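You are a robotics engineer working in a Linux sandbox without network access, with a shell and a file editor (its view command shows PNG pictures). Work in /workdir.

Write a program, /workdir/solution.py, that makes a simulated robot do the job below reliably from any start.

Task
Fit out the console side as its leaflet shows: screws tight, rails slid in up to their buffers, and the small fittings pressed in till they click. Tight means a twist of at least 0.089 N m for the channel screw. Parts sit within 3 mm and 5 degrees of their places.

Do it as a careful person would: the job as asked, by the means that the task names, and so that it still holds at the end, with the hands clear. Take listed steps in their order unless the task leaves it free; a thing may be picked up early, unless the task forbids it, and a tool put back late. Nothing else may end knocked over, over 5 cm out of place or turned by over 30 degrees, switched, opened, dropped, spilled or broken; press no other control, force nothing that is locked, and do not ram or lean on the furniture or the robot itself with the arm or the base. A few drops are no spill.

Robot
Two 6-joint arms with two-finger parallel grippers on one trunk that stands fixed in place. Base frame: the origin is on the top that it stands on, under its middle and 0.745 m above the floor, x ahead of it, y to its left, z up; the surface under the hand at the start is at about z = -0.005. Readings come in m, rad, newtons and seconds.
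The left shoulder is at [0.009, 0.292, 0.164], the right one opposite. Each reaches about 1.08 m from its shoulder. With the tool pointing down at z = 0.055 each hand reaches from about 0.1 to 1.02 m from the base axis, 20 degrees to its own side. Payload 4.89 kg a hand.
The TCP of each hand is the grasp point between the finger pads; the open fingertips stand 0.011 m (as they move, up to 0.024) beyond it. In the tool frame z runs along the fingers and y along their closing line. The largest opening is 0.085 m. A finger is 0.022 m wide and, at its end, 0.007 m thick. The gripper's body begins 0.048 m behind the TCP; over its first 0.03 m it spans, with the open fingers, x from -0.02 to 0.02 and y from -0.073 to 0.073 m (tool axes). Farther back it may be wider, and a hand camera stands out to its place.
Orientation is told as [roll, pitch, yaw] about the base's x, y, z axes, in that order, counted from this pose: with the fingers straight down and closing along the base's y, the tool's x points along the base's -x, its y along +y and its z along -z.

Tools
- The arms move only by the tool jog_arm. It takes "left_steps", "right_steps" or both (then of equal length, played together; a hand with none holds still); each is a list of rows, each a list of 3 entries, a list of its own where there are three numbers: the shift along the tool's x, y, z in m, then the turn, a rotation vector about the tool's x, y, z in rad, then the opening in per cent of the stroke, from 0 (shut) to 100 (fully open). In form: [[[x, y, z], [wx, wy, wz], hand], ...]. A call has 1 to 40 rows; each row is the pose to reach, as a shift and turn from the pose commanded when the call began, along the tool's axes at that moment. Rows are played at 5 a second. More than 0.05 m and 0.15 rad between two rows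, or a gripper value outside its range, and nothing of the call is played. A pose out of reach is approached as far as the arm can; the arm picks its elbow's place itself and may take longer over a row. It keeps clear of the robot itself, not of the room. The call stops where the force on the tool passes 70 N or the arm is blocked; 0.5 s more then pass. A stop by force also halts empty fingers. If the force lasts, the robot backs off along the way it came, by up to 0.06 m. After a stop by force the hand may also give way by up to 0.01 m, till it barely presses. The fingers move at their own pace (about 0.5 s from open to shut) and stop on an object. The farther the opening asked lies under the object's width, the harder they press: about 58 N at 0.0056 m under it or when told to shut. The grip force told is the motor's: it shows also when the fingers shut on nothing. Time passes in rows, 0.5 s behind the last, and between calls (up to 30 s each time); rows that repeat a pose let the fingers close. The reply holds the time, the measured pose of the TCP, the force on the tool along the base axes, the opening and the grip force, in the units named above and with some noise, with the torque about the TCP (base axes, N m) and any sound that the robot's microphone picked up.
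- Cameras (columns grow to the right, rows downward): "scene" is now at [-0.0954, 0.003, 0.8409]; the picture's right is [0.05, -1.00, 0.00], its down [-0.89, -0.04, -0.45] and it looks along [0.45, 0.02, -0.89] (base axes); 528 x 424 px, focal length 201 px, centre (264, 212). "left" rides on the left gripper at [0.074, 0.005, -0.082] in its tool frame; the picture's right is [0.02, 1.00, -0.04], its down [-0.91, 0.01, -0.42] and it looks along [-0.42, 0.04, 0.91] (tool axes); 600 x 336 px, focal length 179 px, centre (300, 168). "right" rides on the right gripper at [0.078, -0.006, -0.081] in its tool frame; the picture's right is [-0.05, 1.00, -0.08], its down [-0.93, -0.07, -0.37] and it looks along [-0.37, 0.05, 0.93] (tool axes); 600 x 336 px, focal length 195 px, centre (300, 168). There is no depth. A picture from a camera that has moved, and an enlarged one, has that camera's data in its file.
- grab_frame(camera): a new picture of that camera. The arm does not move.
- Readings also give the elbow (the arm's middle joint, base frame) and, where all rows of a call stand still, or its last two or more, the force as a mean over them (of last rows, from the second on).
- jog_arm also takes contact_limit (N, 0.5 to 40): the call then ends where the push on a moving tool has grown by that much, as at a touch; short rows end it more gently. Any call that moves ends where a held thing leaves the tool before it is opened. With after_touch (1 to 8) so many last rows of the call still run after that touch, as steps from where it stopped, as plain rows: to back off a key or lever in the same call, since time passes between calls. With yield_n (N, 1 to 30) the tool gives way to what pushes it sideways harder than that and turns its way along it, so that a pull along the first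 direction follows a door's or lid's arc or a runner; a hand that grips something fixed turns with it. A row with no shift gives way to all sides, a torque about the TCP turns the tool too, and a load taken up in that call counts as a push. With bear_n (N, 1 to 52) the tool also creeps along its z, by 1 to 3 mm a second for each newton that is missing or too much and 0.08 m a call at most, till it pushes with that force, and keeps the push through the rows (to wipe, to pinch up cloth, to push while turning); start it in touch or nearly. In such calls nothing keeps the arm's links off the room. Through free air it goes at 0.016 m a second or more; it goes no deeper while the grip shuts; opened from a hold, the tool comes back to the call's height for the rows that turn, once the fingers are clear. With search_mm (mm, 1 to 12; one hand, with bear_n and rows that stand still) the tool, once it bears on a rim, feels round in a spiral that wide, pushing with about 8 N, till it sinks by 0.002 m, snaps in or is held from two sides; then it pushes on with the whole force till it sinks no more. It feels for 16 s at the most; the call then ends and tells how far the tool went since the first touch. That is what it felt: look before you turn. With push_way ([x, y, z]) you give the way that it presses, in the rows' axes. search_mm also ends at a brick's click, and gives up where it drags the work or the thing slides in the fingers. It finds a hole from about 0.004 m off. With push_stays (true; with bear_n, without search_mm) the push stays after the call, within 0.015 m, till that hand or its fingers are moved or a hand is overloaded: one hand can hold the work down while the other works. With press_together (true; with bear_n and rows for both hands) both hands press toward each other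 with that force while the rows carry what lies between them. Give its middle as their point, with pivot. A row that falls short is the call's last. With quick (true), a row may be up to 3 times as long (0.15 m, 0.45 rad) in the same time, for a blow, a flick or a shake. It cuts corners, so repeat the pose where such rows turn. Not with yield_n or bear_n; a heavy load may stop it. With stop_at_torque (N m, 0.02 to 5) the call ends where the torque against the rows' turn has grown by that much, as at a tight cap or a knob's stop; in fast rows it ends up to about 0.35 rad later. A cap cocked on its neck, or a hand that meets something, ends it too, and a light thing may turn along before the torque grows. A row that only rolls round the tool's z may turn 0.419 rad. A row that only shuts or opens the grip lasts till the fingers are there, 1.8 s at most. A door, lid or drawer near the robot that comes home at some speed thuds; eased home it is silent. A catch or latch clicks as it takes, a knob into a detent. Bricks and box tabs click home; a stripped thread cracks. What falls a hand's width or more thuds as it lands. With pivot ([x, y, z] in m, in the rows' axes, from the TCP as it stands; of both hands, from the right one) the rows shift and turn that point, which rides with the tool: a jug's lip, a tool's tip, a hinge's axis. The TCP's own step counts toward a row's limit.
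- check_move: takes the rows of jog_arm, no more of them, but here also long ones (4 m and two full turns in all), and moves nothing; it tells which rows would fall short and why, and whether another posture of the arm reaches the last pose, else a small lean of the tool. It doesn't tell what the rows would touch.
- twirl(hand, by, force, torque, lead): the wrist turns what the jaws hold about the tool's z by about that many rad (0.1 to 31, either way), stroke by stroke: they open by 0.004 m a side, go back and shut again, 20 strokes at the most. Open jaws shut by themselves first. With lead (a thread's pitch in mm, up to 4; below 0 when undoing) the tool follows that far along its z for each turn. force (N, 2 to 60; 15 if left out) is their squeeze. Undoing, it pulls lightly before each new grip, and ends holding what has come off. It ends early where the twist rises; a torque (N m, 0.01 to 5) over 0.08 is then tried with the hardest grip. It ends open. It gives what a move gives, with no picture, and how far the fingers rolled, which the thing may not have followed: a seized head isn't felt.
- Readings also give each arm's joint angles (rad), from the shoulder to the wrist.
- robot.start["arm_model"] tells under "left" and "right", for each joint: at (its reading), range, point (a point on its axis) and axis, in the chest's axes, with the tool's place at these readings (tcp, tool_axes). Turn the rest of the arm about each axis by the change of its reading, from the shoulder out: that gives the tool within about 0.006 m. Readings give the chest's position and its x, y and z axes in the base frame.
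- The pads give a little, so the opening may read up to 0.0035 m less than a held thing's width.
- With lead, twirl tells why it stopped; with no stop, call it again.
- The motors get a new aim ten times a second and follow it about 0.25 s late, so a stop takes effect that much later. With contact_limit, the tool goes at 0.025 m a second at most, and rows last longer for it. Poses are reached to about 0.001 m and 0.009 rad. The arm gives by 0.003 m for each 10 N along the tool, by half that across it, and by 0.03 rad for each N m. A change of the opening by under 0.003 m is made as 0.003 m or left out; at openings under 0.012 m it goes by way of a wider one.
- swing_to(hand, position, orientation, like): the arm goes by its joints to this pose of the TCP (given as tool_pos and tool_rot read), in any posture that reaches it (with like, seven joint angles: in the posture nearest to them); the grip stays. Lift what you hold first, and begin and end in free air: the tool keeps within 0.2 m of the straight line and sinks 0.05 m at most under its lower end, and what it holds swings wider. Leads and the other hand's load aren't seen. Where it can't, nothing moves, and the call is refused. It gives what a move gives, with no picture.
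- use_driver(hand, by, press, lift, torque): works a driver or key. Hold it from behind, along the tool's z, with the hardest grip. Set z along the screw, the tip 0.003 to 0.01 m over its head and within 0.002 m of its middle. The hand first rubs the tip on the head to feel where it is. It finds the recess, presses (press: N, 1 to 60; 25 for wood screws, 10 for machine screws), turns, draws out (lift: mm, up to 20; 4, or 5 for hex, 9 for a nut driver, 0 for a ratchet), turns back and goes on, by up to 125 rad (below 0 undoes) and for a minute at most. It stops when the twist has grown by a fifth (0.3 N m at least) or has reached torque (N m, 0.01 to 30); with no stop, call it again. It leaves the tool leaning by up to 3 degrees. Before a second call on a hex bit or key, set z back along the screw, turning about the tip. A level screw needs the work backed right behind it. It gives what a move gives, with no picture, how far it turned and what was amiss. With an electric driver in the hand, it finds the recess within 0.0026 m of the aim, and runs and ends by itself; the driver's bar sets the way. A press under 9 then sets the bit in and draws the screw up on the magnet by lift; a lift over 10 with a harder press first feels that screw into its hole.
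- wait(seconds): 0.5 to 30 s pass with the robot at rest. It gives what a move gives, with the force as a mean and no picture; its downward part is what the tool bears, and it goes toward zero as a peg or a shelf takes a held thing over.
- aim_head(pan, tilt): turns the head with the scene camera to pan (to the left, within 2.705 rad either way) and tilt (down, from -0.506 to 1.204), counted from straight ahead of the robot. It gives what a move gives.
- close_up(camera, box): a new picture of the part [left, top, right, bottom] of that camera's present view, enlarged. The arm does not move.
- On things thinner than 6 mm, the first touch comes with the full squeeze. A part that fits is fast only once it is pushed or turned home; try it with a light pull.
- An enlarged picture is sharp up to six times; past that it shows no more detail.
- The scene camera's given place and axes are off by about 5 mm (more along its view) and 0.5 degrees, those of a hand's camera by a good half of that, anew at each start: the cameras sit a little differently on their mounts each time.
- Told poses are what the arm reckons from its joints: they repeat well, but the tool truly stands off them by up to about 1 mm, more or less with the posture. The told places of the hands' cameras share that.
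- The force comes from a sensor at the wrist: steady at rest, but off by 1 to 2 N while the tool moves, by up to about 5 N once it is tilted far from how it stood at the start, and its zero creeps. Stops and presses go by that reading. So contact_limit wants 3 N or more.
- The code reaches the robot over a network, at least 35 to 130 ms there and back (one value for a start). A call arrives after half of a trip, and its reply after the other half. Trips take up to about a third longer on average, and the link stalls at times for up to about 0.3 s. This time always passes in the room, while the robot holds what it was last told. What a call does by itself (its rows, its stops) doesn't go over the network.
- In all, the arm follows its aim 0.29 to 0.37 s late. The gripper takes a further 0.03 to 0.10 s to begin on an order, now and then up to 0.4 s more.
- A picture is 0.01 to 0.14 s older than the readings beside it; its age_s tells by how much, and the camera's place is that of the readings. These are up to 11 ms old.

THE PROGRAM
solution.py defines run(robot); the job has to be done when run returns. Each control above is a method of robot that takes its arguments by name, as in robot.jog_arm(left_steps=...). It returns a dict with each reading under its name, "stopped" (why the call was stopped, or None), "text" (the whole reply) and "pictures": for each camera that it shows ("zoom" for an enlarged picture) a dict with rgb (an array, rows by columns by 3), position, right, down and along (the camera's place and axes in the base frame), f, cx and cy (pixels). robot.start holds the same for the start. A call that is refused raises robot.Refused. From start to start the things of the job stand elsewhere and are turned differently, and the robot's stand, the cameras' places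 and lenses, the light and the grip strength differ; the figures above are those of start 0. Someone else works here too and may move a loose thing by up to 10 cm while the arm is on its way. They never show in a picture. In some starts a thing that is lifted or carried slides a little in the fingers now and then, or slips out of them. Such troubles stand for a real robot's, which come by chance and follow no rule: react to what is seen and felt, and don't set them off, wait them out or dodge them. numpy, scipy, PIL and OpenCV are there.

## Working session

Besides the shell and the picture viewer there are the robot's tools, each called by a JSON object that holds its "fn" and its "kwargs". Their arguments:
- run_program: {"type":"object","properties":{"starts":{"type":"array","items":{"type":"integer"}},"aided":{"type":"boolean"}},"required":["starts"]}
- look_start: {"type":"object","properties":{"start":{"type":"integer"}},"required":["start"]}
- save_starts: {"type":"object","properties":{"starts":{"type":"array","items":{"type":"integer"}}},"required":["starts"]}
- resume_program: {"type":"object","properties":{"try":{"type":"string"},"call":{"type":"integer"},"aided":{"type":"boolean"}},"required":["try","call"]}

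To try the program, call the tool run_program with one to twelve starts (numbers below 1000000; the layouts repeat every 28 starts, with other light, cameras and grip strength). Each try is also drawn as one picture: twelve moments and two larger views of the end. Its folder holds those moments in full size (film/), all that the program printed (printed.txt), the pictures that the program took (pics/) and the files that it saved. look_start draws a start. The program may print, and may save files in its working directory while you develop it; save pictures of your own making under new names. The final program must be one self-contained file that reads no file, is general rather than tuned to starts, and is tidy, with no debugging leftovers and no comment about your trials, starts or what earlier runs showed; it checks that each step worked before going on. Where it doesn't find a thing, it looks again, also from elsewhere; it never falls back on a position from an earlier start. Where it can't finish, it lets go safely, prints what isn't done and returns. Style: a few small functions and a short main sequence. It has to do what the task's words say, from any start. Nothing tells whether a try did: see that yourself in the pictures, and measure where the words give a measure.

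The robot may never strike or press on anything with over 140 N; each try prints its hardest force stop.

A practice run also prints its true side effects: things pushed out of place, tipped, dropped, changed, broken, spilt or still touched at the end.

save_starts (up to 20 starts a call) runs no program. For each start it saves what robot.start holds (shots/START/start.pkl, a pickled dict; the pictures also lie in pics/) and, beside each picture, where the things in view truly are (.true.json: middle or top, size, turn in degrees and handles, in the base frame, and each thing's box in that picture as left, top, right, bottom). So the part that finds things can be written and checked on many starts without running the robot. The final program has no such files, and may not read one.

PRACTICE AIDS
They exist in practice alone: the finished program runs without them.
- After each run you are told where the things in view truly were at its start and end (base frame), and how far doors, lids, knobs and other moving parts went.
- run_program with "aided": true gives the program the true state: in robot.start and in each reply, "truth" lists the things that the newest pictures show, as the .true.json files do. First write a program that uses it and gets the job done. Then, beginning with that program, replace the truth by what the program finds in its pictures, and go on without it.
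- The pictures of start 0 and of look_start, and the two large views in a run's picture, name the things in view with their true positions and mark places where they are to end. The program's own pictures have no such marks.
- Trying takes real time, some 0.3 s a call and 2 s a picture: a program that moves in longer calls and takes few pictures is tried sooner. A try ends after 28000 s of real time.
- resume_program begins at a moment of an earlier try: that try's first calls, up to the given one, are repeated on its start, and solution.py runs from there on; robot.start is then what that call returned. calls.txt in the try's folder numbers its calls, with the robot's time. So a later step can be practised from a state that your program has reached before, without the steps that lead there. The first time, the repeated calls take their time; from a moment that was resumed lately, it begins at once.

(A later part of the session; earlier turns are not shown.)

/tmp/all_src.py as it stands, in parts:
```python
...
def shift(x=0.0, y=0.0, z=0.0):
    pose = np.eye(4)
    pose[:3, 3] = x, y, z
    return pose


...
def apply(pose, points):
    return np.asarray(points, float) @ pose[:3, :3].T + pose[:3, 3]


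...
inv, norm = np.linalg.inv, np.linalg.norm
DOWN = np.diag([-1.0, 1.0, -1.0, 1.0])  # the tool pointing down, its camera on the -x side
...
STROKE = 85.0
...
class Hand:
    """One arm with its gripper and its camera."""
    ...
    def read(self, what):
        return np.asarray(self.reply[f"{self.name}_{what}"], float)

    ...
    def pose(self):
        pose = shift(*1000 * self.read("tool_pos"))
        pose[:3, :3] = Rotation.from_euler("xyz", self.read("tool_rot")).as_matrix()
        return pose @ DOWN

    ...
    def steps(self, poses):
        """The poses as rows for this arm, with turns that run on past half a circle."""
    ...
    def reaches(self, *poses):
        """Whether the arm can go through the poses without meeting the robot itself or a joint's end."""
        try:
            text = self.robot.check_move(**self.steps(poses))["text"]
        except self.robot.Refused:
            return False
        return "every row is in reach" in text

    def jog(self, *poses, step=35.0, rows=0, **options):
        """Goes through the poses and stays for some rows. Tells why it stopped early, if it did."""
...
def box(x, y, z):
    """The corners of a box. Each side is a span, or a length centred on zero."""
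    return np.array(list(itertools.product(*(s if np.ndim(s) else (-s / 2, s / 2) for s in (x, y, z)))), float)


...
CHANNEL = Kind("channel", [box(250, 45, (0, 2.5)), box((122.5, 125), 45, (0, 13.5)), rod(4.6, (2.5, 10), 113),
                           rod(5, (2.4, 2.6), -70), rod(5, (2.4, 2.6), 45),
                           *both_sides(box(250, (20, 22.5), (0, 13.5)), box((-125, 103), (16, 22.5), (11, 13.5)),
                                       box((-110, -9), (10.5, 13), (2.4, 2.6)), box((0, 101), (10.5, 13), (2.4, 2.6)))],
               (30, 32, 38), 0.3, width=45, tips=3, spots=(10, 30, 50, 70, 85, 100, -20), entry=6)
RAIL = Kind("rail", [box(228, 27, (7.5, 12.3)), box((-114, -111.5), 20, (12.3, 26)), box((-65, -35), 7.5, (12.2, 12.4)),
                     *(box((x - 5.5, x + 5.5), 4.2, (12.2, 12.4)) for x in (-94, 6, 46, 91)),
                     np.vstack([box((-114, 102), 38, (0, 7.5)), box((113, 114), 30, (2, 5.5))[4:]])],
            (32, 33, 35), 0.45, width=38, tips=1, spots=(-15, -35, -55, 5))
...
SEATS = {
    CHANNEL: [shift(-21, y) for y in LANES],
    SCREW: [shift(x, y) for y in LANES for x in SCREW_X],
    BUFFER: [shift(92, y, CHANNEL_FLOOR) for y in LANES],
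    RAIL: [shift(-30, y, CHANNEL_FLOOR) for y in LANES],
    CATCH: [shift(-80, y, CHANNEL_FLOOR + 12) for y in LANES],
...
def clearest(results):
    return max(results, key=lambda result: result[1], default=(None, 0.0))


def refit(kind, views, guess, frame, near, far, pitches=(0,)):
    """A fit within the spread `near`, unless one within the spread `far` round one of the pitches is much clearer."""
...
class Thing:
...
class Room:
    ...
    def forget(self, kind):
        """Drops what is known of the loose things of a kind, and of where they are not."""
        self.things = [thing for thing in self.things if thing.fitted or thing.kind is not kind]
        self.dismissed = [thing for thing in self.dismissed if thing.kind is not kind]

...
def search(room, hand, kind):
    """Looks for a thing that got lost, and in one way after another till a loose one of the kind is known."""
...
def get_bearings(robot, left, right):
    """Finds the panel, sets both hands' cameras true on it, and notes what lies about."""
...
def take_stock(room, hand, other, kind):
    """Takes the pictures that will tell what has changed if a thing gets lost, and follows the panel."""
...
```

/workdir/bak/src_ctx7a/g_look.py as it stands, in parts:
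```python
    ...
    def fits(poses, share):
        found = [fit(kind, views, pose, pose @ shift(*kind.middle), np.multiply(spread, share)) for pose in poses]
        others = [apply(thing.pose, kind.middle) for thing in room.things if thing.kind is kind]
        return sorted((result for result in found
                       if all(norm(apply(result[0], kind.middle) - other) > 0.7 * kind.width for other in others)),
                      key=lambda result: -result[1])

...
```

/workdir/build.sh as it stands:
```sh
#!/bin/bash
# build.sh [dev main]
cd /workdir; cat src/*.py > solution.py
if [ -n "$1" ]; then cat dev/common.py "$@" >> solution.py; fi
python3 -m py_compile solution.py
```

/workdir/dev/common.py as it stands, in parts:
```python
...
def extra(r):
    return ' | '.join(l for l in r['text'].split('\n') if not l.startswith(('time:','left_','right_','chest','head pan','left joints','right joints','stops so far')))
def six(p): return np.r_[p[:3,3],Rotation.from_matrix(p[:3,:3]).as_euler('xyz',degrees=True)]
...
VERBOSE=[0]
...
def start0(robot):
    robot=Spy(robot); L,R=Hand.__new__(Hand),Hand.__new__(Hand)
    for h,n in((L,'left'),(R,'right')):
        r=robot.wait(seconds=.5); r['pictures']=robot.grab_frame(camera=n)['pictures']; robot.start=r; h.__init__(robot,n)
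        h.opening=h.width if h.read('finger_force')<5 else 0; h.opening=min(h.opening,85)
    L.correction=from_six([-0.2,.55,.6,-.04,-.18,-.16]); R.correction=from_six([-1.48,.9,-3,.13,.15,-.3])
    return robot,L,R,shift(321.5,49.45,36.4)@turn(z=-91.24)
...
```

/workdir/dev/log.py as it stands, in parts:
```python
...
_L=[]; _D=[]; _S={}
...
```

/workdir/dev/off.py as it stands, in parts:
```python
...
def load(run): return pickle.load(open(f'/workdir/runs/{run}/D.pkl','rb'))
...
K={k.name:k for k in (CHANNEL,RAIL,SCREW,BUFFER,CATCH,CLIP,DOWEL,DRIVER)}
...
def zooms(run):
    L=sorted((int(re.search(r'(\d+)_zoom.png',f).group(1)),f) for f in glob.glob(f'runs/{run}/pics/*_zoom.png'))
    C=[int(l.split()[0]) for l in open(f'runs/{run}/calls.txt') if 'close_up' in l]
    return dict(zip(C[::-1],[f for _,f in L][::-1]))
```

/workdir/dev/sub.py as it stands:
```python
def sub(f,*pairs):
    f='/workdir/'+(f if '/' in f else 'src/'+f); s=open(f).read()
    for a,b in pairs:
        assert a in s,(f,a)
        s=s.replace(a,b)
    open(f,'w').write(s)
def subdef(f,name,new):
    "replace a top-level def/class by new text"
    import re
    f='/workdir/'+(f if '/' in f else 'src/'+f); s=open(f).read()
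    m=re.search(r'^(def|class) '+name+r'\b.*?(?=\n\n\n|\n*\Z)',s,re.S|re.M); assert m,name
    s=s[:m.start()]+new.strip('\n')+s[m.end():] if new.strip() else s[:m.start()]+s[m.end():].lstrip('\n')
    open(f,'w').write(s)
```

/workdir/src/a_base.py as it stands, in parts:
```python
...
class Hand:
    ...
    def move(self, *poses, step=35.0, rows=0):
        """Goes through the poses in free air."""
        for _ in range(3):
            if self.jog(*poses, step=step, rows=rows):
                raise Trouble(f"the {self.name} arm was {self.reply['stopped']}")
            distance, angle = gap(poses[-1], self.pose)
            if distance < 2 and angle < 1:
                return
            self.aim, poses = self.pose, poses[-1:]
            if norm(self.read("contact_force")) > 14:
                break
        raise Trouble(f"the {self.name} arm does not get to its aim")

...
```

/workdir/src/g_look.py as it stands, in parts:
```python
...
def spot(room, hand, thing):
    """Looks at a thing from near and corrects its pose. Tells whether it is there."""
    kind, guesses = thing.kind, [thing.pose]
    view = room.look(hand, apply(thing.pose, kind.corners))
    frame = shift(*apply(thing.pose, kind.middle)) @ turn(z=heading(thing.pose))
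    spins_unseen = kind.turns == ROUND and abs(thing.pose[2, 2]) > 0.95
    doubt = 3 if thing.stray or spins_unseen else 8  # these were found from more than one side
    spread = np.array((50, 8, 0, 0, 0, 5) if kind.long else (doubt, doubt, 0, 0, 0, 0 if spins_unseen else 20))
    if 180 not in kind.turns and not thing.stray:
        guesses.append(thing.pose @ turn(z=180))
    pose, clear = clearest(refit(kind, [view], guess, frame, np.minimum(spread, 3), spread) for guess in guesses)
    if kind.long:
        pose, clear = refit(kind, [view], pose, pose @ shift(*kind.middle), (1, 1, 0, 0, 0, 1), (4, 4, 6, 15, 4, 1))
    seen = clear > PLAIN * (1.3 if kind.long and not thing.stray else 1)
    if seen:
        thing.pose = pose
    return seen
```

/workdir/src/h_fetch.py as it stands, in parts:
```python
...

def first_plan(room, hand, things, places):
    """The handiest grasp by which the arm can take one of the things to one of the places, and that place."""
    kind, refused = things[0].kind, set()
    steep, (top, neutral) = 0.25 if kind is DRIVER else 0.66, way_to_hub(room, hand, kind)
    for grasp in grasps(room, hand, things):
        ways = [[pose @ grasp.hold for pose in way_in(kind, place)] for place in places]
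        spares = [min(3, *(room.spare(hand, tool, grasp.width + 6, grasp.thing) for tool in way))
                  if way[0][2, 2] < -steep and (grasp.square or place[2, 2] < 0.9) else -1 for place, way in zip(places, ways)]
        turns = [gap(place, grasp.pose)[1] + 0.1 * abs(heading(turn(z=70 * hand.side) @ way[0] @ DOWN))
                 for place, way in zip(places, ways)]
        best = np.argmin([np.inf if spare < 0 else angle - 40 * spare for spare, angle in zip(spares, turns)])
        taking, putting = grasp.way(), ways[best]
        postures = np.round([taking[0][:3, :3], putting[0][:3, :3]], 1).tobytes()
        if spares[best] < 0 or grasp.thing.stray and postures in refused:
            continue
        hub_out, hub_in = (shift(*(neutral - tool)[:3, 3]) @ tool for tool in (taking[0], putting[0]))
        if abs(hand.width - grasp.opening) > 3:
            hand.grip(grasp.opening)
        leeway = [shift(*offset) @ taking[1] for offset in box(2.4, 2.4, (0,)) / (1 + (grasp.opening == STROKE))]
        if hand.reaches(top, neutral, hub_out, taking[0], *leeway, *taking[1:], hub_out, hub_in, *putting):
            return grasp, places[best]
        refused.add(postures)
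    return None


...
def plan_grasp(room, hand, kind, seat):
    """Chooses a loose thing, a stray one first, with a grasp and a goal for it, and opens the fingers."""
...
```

View /tmp/m.png

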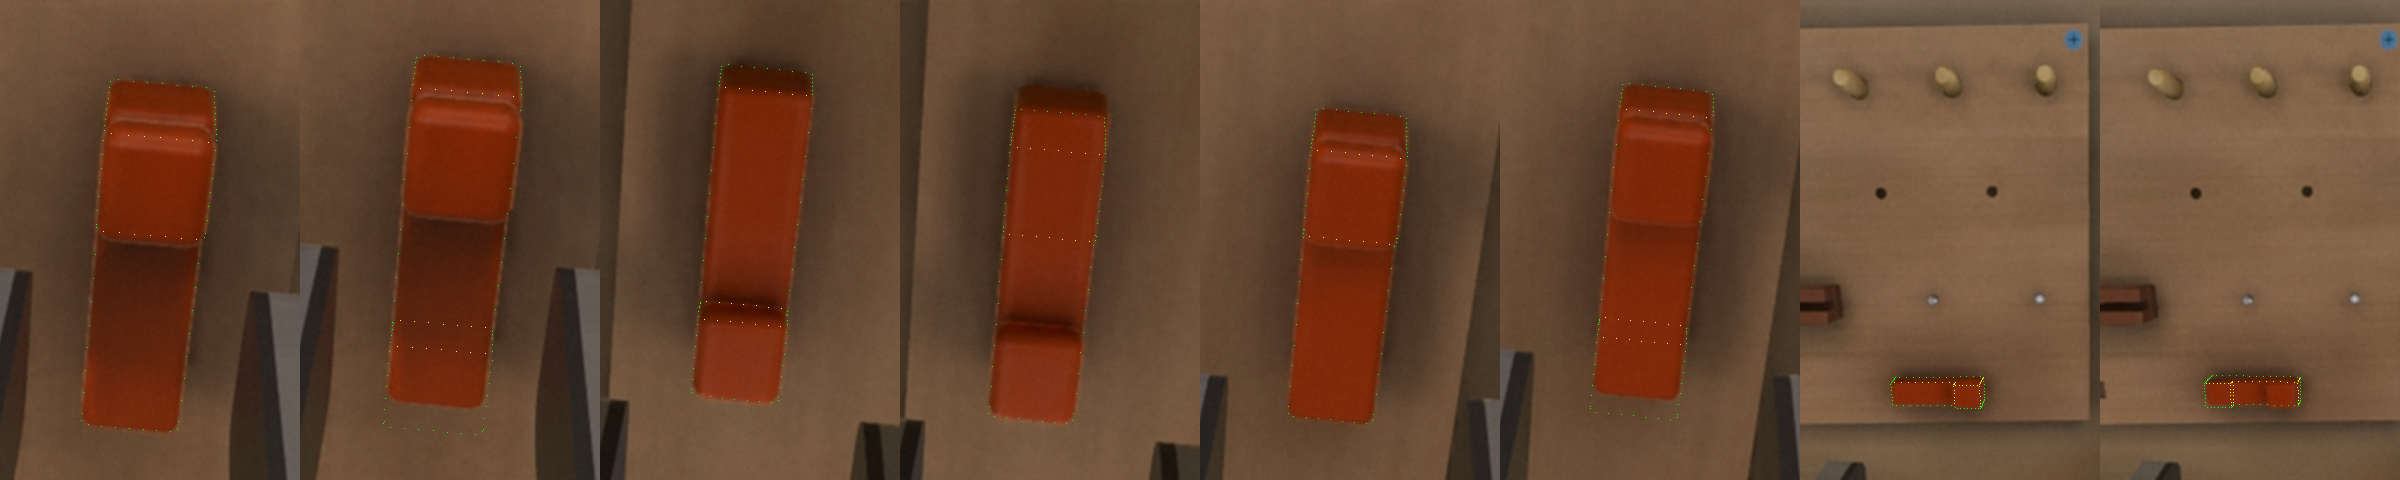

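```bash
cd /workdir; cat > /tmp/c2.py <<'E'
import glob,re,collections,numpy as np
M=collections.defaultdict(list)
for f in sorted(glob.glob('/workdir/runs/0[5-7]*/log.txt')):
    L=[l for l in open(f) if ' spot ' in l]
    for a,b in zip(L,L[1:]):
        A,B=a.split(),b.split()
        if A[0]==B[0] and A[2]==B[2] and 'true[' in a and 'true[' in b:
            ya=abs(float(re.search(r'true\[(.*?)\]',a)[1].split()[-1]))
            qa,qb=float(A[3]),float(B[3])
            if max(qa,qb)<.5: continue
            M[A[2],'prior right' if ya<90 else 'prior wrong'].append(((qa-qb)*(1 if ya<90 else -1),f.split('/')[-2],A[0]))
for k,v in sorted(M.items()):
    v.sort(); print(k,len(v),np.percentile([x[0] for x in v],[0,1,5,50,100]).round(2),[(round(x[0],2),x[1],x[2]) for x in v[:4]])
E
python3 /tmp/c2.py; sed -n 472,480p runs/078_start520/calls.txt; python3 - <<'E'
exec(open('/workdir/dev/off.py').read())
Z=zooms('078_start520')
for k in (474,476,483,485): print(k,json.load(open(Z[k][:-4]+'.json'))['position'])
E
grep -l "not taken catch" runs/0[5-7]*/log.txt | head -20; cat dev/t12.py
```

```text
('catch', 'prior right') 374 [0.07 0.18 0.25 0.33 0.53] [(0.07, '059_start116', '#536'), (0.07, '065_start302', '#776'), (0.09, '055_start60', '#597'), (0.17, '055_start60', '#599')]
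('channel', 'prior right') 427 [-0.19 -0.01  0.    0.62  1.02] [(-0.19, '057_start88', '#277'), (-0.17, '057_start88', '#226'), (-0.01, '050_start0', '#374'), (-0.01, '053_start39', '#149')]
('channel', 'prior wrong') 398 [0.   0.15 0.32 0.64 1.02] [(-0.0, '057_start88', '#277'), (0.12, '074_start426', '#131'), (0.14, '057_start96', '#92'), (0.15, '053_start16', '#113')]
('rail', 'prior right') 413 [-0.12 -0.01  0.    0.7   0.9 ] [(-0.12, '051_start7', '#287'), (-0.01, '050_start0', '#1100'), (-0.01, '050_start0', '#1102'), (-0.01, '050_start0', '#1162')]
('rail', 'prior wrong') 385 [0.45 0.52 0.57 0.71 0.96] [(0.45, '053_start16', '#422'), (0.47, '056_start68', '#428'), (0.48, '057_start68', '#426'), (0.5, '060_start94', '#479')]
472 781.4 s check_move
473 785.2 s jog_arm
474 785.3 s close_up
475 788.6 s jog_arm
476 788.8 s close_up
477 790.8 s jog_arm
478 792.4 s jog_arm
479 792.5 s check_move
480 792.7 s check_move
474 [0.3695, -0.2687, 0.1734]
476 [0.3694, -0.2686, 0.1334]
483 [0.3756, -0.3314, 0.1558]
485 [0.3778, -0.3379, 0.1168]
def trial(robot):
    left, right = Hand(robot, "left"), Hand(robot, "right")
    room = get_bearings(robot, left, right)
    take_stock(room, left, right, DOWEL)
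    fit_all(room, left, DOWEL)
    stand_down(left)
```

```bash
cd /workdir && cat > dev/t16.py <<'E'
def run(robot):
    robot,L,R,_=start0(robot)
    print(six(L.pose@DOWN), L.read('joint angles'), L.read('contact_force'))
    P=L.aim@shift(z=16.2)
    print(robot.check_move(**L.steps([P]))['text'][:300])
    VERBOSE[0]=2
    L.jog(P,contact_limit=10,step=4.5); print(L.reply['text'][-500:])
    L.jog(P,rows=2)
E
./build.sh dev/t16.py
```

```text
(no output)
```

{"fn": "resume_program", "kwargs": {"try": "078_start520", "call": 476}}

```text
start 520: the program ran to its end; ended at 794 s after 7 calls; force stops 0; side effects: none; picture: runs/079_start520/film.png
truly, at the start (base frame, m): runner channel middle [0.174, 0.233, 0.003], turned -77.0 degrees; runner rail middle [0.362, 0.282, 0.013], turned -82.0 degrees; runner channel middle [0.251, 0.244, 0.003], turned -78.0 degrees; runner rail middle [0.426, 0.256, 0.013], turned -83.0 degrees; runner buffer middle [0.349, -0.292, 0.017], turned -92.0 degrees; release catch middle [0.384, -0.35, 0.012], turned -84.0 degrees; panel clip middle [0.347, -0.414, 0.012], turned 6.0 degrees; runner buffer middle [0.328, -0.34, 0.017], turned -85.0 degrees; release catch middle [0.394, -0.439, 0.012], turned -84.0 degrees; panel clip middle [0.354, -0.479, 0.012], turned 6.0 degrees; fluted dowel middle [0.244, -0.31, 0.01], turned -84.0 degrees; fluted dowel middle [0.248, -0.35, 0.01], turned -84.0 degrees; electric cross screwdriver middle [0.502, -0.426, 0.15], turned -101.0 degrees; console side leaflet middle [0.587, 0.047, 0.123], turned -84.0 degrees; way bar (green end pushed in: it drives in; red: o middle [0.497, -0.425, 0.099], slid to 0.005 (shut -0.005, open 0.005); cross screwdriver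 middle [0.519, -0.343, 0.092], turned -101.0 degrees
truly, at the end (base frame, m): runner channel middle [0.376, -0.059, 0.036], turned -84.0 degrees; runner rail middle [0.375, -0.05, 0.048], turned -83.0 degrees; runner channel middle [0.287, -0.069, 0.036], turned -84.0 degrees; runner rail middle [0.286, -0.06, 0.048], turned -84.0 degrees; runner buffer middle [0.3, -0.181, 0.046], turned -84.0 degrees; release catch middle [0.384, -0.35, 0.012], turned -84.0 degrees; panel clip middle [0.347, -0.414, 0.012], turned 6.0 degrees; runner buffer middle [0.389, -0.171, 0.046], turned -83.0 degrees; release catch middle [0.394, -0.439, 0.012], turned -84.0 degrees; panel clip middle [0.354, -0.479, 0.012], turned 6.0 degrees; fluted dowel middle [0.244, -0.31, 0.01], turned -84.0 degrees; fluted dowel middle [0.248, -0.35, 0.01], turned -84.0 degrees; fluted dowel middle [0.253, -0.39, 0.01], turned -84.0 degrees; fluted dowel middle [0.257, -0.429, 0.01], turned -84.0 degrees; fluted dowel middle [0.261, -0.469, 0.01], turned -84.0 degrees; tool block middle [0.511, -0.384, 0.026], turned -101.0 degrees
truly, parts that move: way bar (green end pushed in: it drives in; red: o slides from -5 (shut) to 5 (open) mm: 5 at the start, 5 to 5 on the way, 5 at the end; electric cross screwdriver shaft turns from 0 (shut) to 360 (open) degrees: 0.1 at the start, -7631.4 to 0.1 on the way, -7631.4 at the end
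[ 383.8  -350.5    50.6     0.11   -0.11  -83.82] [ 1.01  0.96  0.    0.9   1.87  1.57 -0.45] [0.8 0.5 0. ]
every row is in reach
 #6 l [ 383.8 -350.3   34.7   96.2] e [ 0.2 -0.  -0.3  0.  -0.  -0. ] F [ 0.5  0.3 -0.4] w 22.4 {'contact_limit': 10} 
 [0.3603, -0.1703, 0.6597]
right_tool_rot: [-0.005, -0.002, 0.002]
right_contact_force: [-0.7, 0.5, 0.6]
right_ft_torque: [-0.06, -0.06, -0.02]
right_gripper_width: 0.0492
right_finger_force: 0.0
right_joint angles: [0.347, 0.077, 0.0, 0.565, 0.642, 1.576, 0.346]
right_elbow: [0.088, -0.4019, 0.588]
left joints allow a turn about the tool's z of: [2.618, -3.491]
chest position: [0.0002, 0.0001, 0.164]
chest axes: [[1.0, 0.0, 0.0], [0.0, 1.0, 0.0], [0.0, 0.0, 1.0]]
head pan, tilt: [-0.176, 1.122]
 #7 l [ 383.8 -350.3   34.9   96.2] e [ 0.2 -0.  -0.5  0.  -0.  -0. ] F [ 0.5  0.4 -0.4] w 22.4 {'rows': 2}
```

```bash
cd /workdir && cat > dev/t16.py <<'E'
def run(robot):
    r=robot.start; print(r['stopped'],'|',extra(r)[:400],[r['left_'+k] for k in('tool_pos','tool_rot','contact_force','gripper_width','joint angles')])
E
./build.sh dev/t16.py; sed -n 484,490p runs/078_start520/calls.txt
```

```text
484 798.9 s jog_arm
485 799.0 s close_up
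486 801.1 s jog_arm
487 802.2 s jog_arm
488 803.8 s jog_arm
489 804.0 s check_move
490 805.6 s jog_arm
```

{"fn": "resume_program", "kwargs": {"try": "078_start520", "call": 477}}

```text
start 520: the program ran to its end; ended at 791 s after 0 calls; force stops 0; side effects: none; picture: runs/080_start520/film.png
truly, at the start (base frame, m): runner channel middle [0.174, 0.233, 0.003], turned -77.0 degrees; runner rail middle [0.362, 0.282, 0.013], turned -82.0 degrees; runner channel middle [0.251, 0.244, 0.003], turned -78.0 degrees; runner rail middle [0.426, 0.256, 0.013], turned -83.0 degrees; runner buffer middle [0.349, -0.292, 0.017], turned -92.0 degrees; release catch middle [0.384, -0.35, 0.012], turned -84.0 degrees; panel clip middle [0.347, -0.414, 0.012], turned 6.0 degrees; runner buffer middle [0.328, -0.34, 0.017], turned -85.0 degrees; release catch middle [0.394, -0.439, 0.012], turned -84.0 degrees; panel clip middle [0.354, -0.479, 0.012], turned 6.0 degrees; fluted dowel middle [0.244, -0.31, 0.01], turned -84.0 degrees; fluted dowel middle [0.248, -0.35, 0.01], turned -84.0 degrees; electric cross screwdriver middle [0.502, -0.426, 0.15], turned -101.0 degrees; console side leaflet middle [0.587, 0.047, 0.123], turned -84.0 degrees; way bar (green end pushed in: it drives in; red: o middle [0.497, -0.425, 0.099], slid to 0.005 (shut -0.005, open 0.005); cross screwdriver middle [0.519, -0.343, 0.092], turned -101.0 degrees
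truly, at the end (base frame, m): runner channel middle [0.376, -0.059, 0.036], turned -84.0 degrees; runner rail middle [0.375, -0.05, 0.048], turned -83.0 degrees; runner channel middle [0.287, -0.069, 0.036], turned -84.0 degrees; runner rail middle [0.286, -0.06, 0.048], turned -84.0 degrees; runner buffer middle [0.3, -0.181, 0.046], turned -84.0 degrees; release catch middle [0.384, -0.35, 0.012], turned -84.0 degrees; panel clip middle [0.347, -0.414, 0.012], turned 6.0 degrees; runner buffer middle [0.389, -0.171, 0.046], turned -83.0 degrees; release catch middle [0.394, -0.439, 0.012], turned -84.0 degrees; panel clip middle [0.354, -0.479, 0.012], turned 6.0 degrees; fluted dowel middle [0.244, -0.31, 0.01], turned -84.0 degrees; fluted dowel middle [0.248, -0.35, 0.01], turned -84.0 degrees; fluted dowel middle [0.253, -0.39, 0.01], turned -84.0 degrees; fluted dowel middle [0.257, -0.429, 0.01], turned -84.0 degrees; fluted dowel middle [0.261, -0.469, 0.01], turned -84.0 degrees; tool block middle [0.511, -0.384, 0.026], turned -101.0 degrees
truly, parts that move: way bar (green end pushed in: it drives in; red: o slides from -5 (shut) to 5 (open) mm: 5 at the start, 5 to 5 on the way, 5 at the end
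None |  [[0.3834, -0.3503, 0.035], [0.002, -0.002, -1.463], [0.5, 0.2, -0.4], 0.0224, [1.012, 0.977, 0.0, 0.916, 1.897, 1.571, -0.45]]
```

```bash
cd /workdir && cat > /tmp/c3.py <<'E'
exec(open('/workdir/dev/off.py').read())
import collections
M=collections.defaultdict(list)
for f in sorted(glob.glob('/workdir/runs/074*/log.txt')+glob.glob('/workdir/runs/06[0-3]*/log.txt')):
    L=open(f).read().split('\n')
    for a,b in zip(L,L[1:]):
        if ' check_load ' in a and ' jog l' in b and 'cont=10' in b and 'touch' not in b:
            k=K[a.split()[2]]
            if k.long: continue
            p=np.array(re.search(r'\[(.*?)\]',b)[1].split(),float)
            e=min((p-apply(s,(0,0,k.entry+4)) for s in SEATS[k]),key=norm)
            M[k.name].append(e)
for k,v in M.items():
    v=np.array(v); print(k,len(v),'mean',v.mean(0),'sd',v.std(0),'xy pct',np.percentile(norm(v[:,:2],axis=1),[50,90,97]),'3d',np.percentile(norm(v,axis=1),[50,90,97]))
E
python3 /tmp/c3.py
```

```text
screw 133 mean [-0.11 -0.09  0.09] sd [0.32 0.36 0.4 ] xy pct [0.41 0.75 0.95] 3d [0.54 0.94 1.08]
buffer 66 mean [0.14 0.13 0.34] sd [0.46 0.41 0.5 ] xy pct [0.51 0.99 1.13] 3d [0.8  1.24 1.56]
catch 67 mean [ 0.   -0.11 -0.04] sd [0.34 0.65 0.68] xy pct [0.5  1.22 1.5 ] 3d [0.73 1.61 2.08]
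clip 66 mean [-0.03 -0.04  0.14] sd [0.43 0.52 0.49] xy pct [0.58 1.07 1.22] 3d [0.75 1.23 1.48]
dowel 206 mean [0.04 0.16 0.31] sd [0.42 0.53 0.59] xy pct [0.54 1.08 1.36] 3d [0.8  1.43 1.81]
```

```bash
cd /workdir && python3 - <<'E'
exec(open('dev/sub.py').read())
sub('a_base.py',("""        for _ in range(3):
            if self.jog(*poses, step=step, rows=rows):""","""        for slack in (1.5 if rows else 2, 2, 2):
            if self.jog(*poses, step=step, rows=rows):"""),("if distance < 2 and angle < 1:","if distance < slack and angle < 1:"))
sub('g_look.py',("""    pose, clear = clearest(refit(kind, [view], guess, frame, np.minimum(spread, 3), spread) for guess in guesses)
""","""    fits = [refit(kind, [view], guess, frame, np.minimum(spread, 3), spread) for guess in guesses]
    pose, clear = fits[-1] if fits[-1][1] > fits[0][1] + 0.08 else fits[0]  # end on, it may look alike either way round
"""))
E
awk '{printf "%s:%s@%d ", $1, substr($4,1,2), $2}' runs/078_start515/calls.txt | tr ' ' '\n' | awk -F: '$1>385 && $1<560' | tr '\n' ' '
python3 - <<'E'
exec(open('/workdir/dev/off.py').read())
from PIL import ImageDraw
Z=zooms('078_start515')
ks=[k for k in sorted(Z) if 395<=k<=545]; print(ks)
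sheet=Image.new('RGB',(6*320,6*180))
for i,k in enumerate(ks[:36]):
    im=Image.open(Z[k]).convert('RGB').resize((320,180)); ImageDraw.Draw(im).text((4,4),str(k),fill='red')
    sheet.paste(im,(i%6*320,i//6*180))
sheet.save('/tmp/s515.png')
E
```

```text
386:ch@613 387:jo@616 388:cl@616 389:jo@619 390:cl@619 391:jo@621 392:jo@622 393:jo@624 394:ch@624 395:jo@626 396:ch@626 397:jo@629 398:cl@629 399:jo@631 400:jo@634 401:jo@636 402:jo@638 403:jo@640 404:jo@641 405:ch@642 406:jo@643 407:jo@644 408:jo@647 409:jo@649 410:jo@651 411:jo@652 412:jo@653 413:jo@654 414:ch@655 415:jo@659 416:cl@659 417:ch@659 418:jo@661 419:cl@661 420:ch@661 421:jo@664 422:cl@664 423:cl@664 424:ch@664 425:jo@666 426:ch@666 427:ch@666 428:jo@670 429:cl@670 430:jo@674 431:cl@675 432:jo@678 433:jo@679 434:jo@681 435:ch@681 436:jo@682 437:ch@682 438:jo@686 439:cl@686 440:jo@689 441:jo@691 442:jo@692 443:jo@693 444:jo@694 445:wa@695 446:ch@695 447:jo@699 448:jo@702 449:jo@703 450:jo@705 451:ch@705 452:jo@709 453:cl@709 454:ch@709 455:jo@712 456:cl@712 457:ch@713 458:jo@717 459:cl@717 460:ch@737 461:ch@737 462:ch@738 463:jo@740 464:cl@740 465:jo@744 466:cl@744 467:jo@747 468:jo@749 469:jo@750 470:ch@750 471:jo@751 472:ch@751 473:jo@755 474:cl@755 475:jo@758 476:jo@760 477:jo@761 478:ch@761 479:jo@763 480:cl@763 481:jo@767 482:jo@768 483:jo@769 484:jo@770 485:jo@771 486:wa@772 487:ch@773 488:jo@777 489:jo@779 490:jo@780 491:jo@782 492:ch@782 493:jo@787 494:cl@787 495:ch@787 496:jo@790 497:cl@790 498:ch@790 499:jo@794 500:cl@795 501:ch@816 502:ch@816 503:ch@816 504:jo@818 505:cl@819 506:jo@823 507:cl@823 508:jo@826 509:jo@827 510:jo@829 511:ch@829 512:jo@830 513:ch@830 514:jo@834 515:cl@834 516:jo@837 517:jo@843 518:jo@844 519:jo@845 520:jo@847 521:ch@847 522:ch@847 523:jo@849 524:jo@851 525:jo@857 526:jo@858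 527:jo@860 528:ch@860 529:jo@864 530:cl@864 531:ch@865 532:jo@866 533:ch@866 534:ch@867 535:jo@870 536:cl@870 537:jo@875 538:cl@875 539:jo@878 540:jo@879 541:jo@881 542:ch@881 543:jo@882 544:ch@882 545:jo@885 546:cl@885 547:jo@888 548:jo@894 549:jo@895 550:jo@896 551:jo@898 552:ch@898 553:ch@898 554:jo@900 555:jo@902 556:jo@908 557:jo@909 558:jo@911 559:ch@911 [398, 416, 419, 422, 423, 429, 431, 439, 453, 456, 459, 464, 466, 474, 480, 494, 497, 500, 505, 507, 515, 530, 536, 538]
```

View /tmp/s515.png

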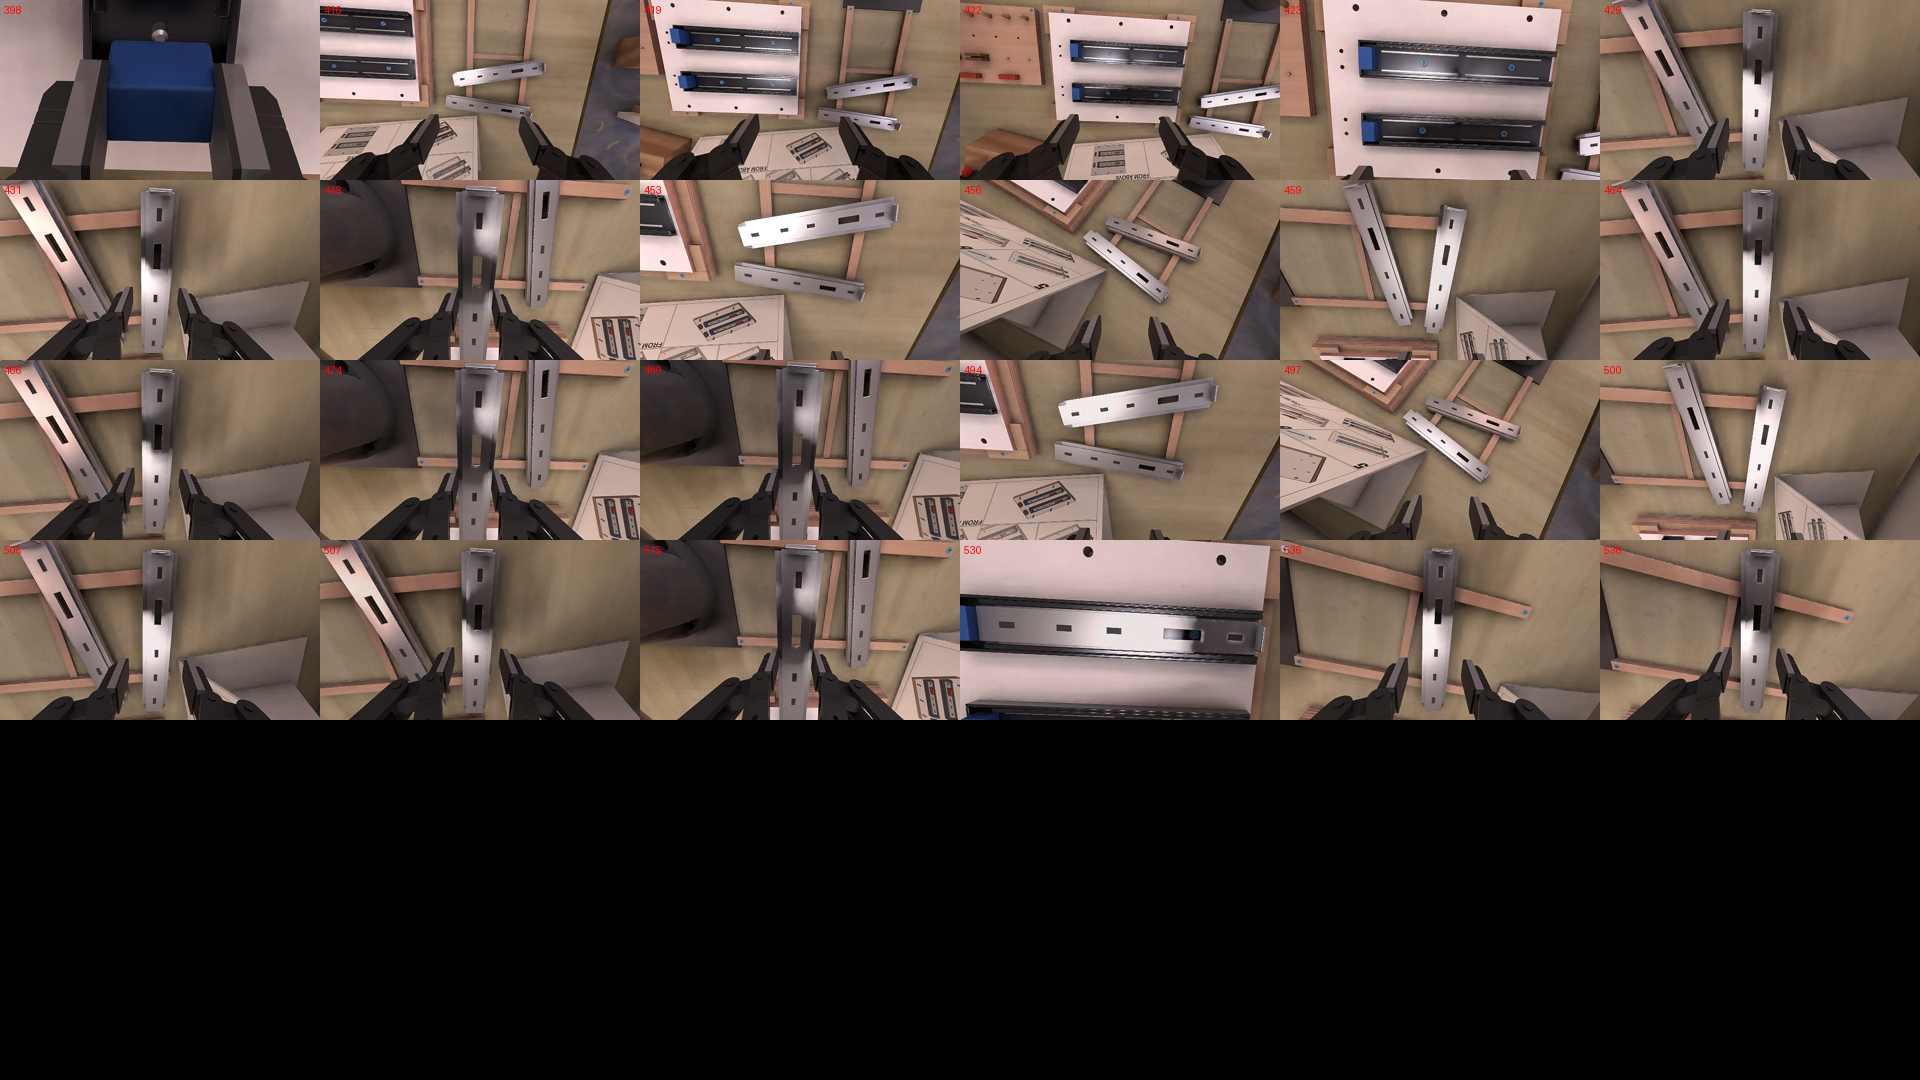

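```bash
cd /workdir; grep -n "slack in\|0.08 else" src/*.py; cat > dev/t16.py <<'E'
def run(robot):
    r=robot.start; print(r['stopped'],'|',extra(r)[:600],[r['left_'+k] for k in('tool_pos','tool_rot','contact_force','gripper_width','joint angles')])
    robot,L,R,_=start0(robot)
    VERBOSE[0]=2
    print(six(L.pose@DOWN))
    for d in (5,10,15): print(d,robot.check_move(**L.steps([shift(0,d,0)@L.aim]))['text'][:200])
E
./build.sh dev/t16.py
```

```text
src/a_base.py:210:        for slack in (1.5 if rows else 2, 2, 2):
src/g_look.py:248:    pose, clear = fits[-1] if fits[-1][1] > fits[0][1] + 0.08 else fits[0]  # end on, it may look alike either way round
```

{"fn": "resume_program", "kwargs": {"try": "078_start515", "call": 442}}

```text
start 515: the program ran to its end; ended at 695 s after 7 calls; force stops 0; side effects: sp rail1 is still touched; picture: runs/081_start515/film.png
truly, at the start (base frame, m): runner channel middle [0.18, 0.397, 0.01], turned -97.0 degrees; runner rail middle [0.35, 0.411, 0.019], turned -79.0 degrees; runner channel middle [0.272, 0.41, 0.01], turned -84.0 degrees; runner rail middle [0.442, 0.391, 0.019], turned -97.0 degrees; runner buffer middle [0.296, -0.137, 0.023], turned -99.0 degrees; release catch middle [0.32, -0.196, 0.018], turned -90.0 degrees; panel clip middle [0.276, -0.256, 0.018], turned 0.0 degrees; runner buffer middle [0.278, -0.182, 0.023], turned -98.0 degrees; release catch middle [0.32, -0.286, 0.018], turned -90.0 degrees; panel clip middle [0.275, -0.321, 0.018], turned 0.0 degrees; channel screw middle [0.228, -0.166, 0.015], turned -90.0 degrees; channel screw middle [0.228, -0.216, 0.015], turned -90.0 degrees; channel screw middle [0.228, -0.266, 0.015], turned -90.0 degrees; channel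 screw middle [0.227, -0.316, 0.015], turned -90.0 degrees; fluted dowel middle [0.185, -0.141, 0.016], turned -90.0 degrees; fluted dowel middle [0.185, -0.181, 0.016], turned -90.0 degrees
truly, at the end (base frame, m): runner channel middle [0.346, 0.094, 0.043], turned -90.0 degrees; runner rail middle [0.35, 0.411, 0.019], turned -79.0 degrees; runner channel middle [0.256, 0.094, 0.043], turned -90.0 degrees; runner rail middle [0.256, 0.34, 0.056], turned -90.0 degrees; runner buffer middle [0.255, -0.019, 0.052], turned -91.0 degrees; release catch middle [0.32, -0.196, 0.018], turned -90.0 degrees; panel clip middle [0.276, -0.256, 0.018], turned 0.0 degrees; runner buffer middle [0.345, -0.019, 0.052], turned -90.0 degrees; release catch middle [0.32, -0.286, 0.018], turned -90.0 degrees; panel clip middle [0.275, -0.321, 0.018], turned 0.0 degrees; console side middle [0.301, 0.073, 0.03], turned -90.0 degrees; console side leaflet middle [0.59, 0.162, 0.13], turned -84.0 degrees; cross screwdriver middle [0.286, 0.783, 0.098], turned -90.0 degrees
None | left hand out of reach, approached as far as the arm can: row 2 (row 2: the arm would meet the robot's body; short by 0.004 m and 0.0 rad) [[0.2566, 0.3546, 0.0662], [0.0, -0.011, -1.573], [0.6, 0.1, -1.5], 0.0378, [-0.396, -0.798, 0.0, 2.766, 1.965, 1.56, -1.969]]
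[256.6  354.6   66.2    0.    -0.63 -90.13]
5 left hand would fall short: row 1 (row 1: the arm would meet the robot's body; short by 0.005 m and 0.0 rad; no clear posture reaches the last pose from here; it does with the tool turned by [0.0, 0.2
10 left hand would fall short: row 1 (row 1: the arm would meet the robot's body; short by 0.01 m and 0.0 rad; no clear posture reaches the last pose from here; it does with the tool turned by [0.0, 0.26
15 left hand would fall short: row 1 (row 1: the arm would meet the robot's body; short by 0.015 m and 0.0 rad; no clear posture reaches the last pose from here; it does with the tool turned by [0.0, 0.2
```

```bash
cd /workdir && grep -h "PLAN rail" runs/074*/log.txt runs/06[0-3]*/log.txt runs/05[5-9]*/log.txt | sed 's/.*goal//' | awk '{print $(NF-1)}' | sort -n | uniq -c | tr '\n' ';'; echo; grep -c "rail jams\|does not get to its aim" runs/074*/log.txt runs/06[0-3]*/log.txt runs/05[5-9]*/log.txt | grep -v ":0"
python3 - <<'E'
exec(open('dev/sub.py').read())
sub('h_fetch.py',("""        leeway = [shift(*offset) @ taking[1] for offset in box(2.4, 2.4, (0,)) / (1 + (grasp.opening == STROKE))]
        if hand.reaches(top, neutral, hub_out, taking[0], *leeway, *taking[1:], hub_out, hub_in, *putting):
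""","""        if hand.reaches(top, neutral, hub_out, taking[0], *round_about(taking[1], 0.6 if grasp.opening == STROKE else 1.2),
                        *taking[1:], hub_out, hub_in, *round_about(putting[0], 8) * (kind is RAIL), *putting):
"""),('''def first_plan(room, hand, things, places):''','''def round_about(pose, leeway):
    return [shift(*offset) @ pose for offset in leeway * box(2, 2, (0,))]


def first_plan(room, hand, things, places):'''))
E
cat > dev/t17.py <<'E'
def trial(robot):
    left, right = Hand(robot, "left"), Hand(robot, "right")
    room = get_bearings(robot, left, right)
    room.forget(CHANNEL)
    room.things += [Thing(CHANNEL, s, True) for s in left.panel @ SEATS[CHANNEL]]
    take_stock(room, left, right, RAIL)
    n=robot.n
    g,goal=plan_grasp(room,left,RAIL,left.panel@SEATS[RAIL][0])
    print(robot.n-n, _L[-1])
E
./build.sh dev/log.py
```

```text
    117 0;      7 10;      3 20;
runs/063_start103/log.txt:1
runs/056_start68/log.txt:1
runs/057_start67/log.txt:1
```

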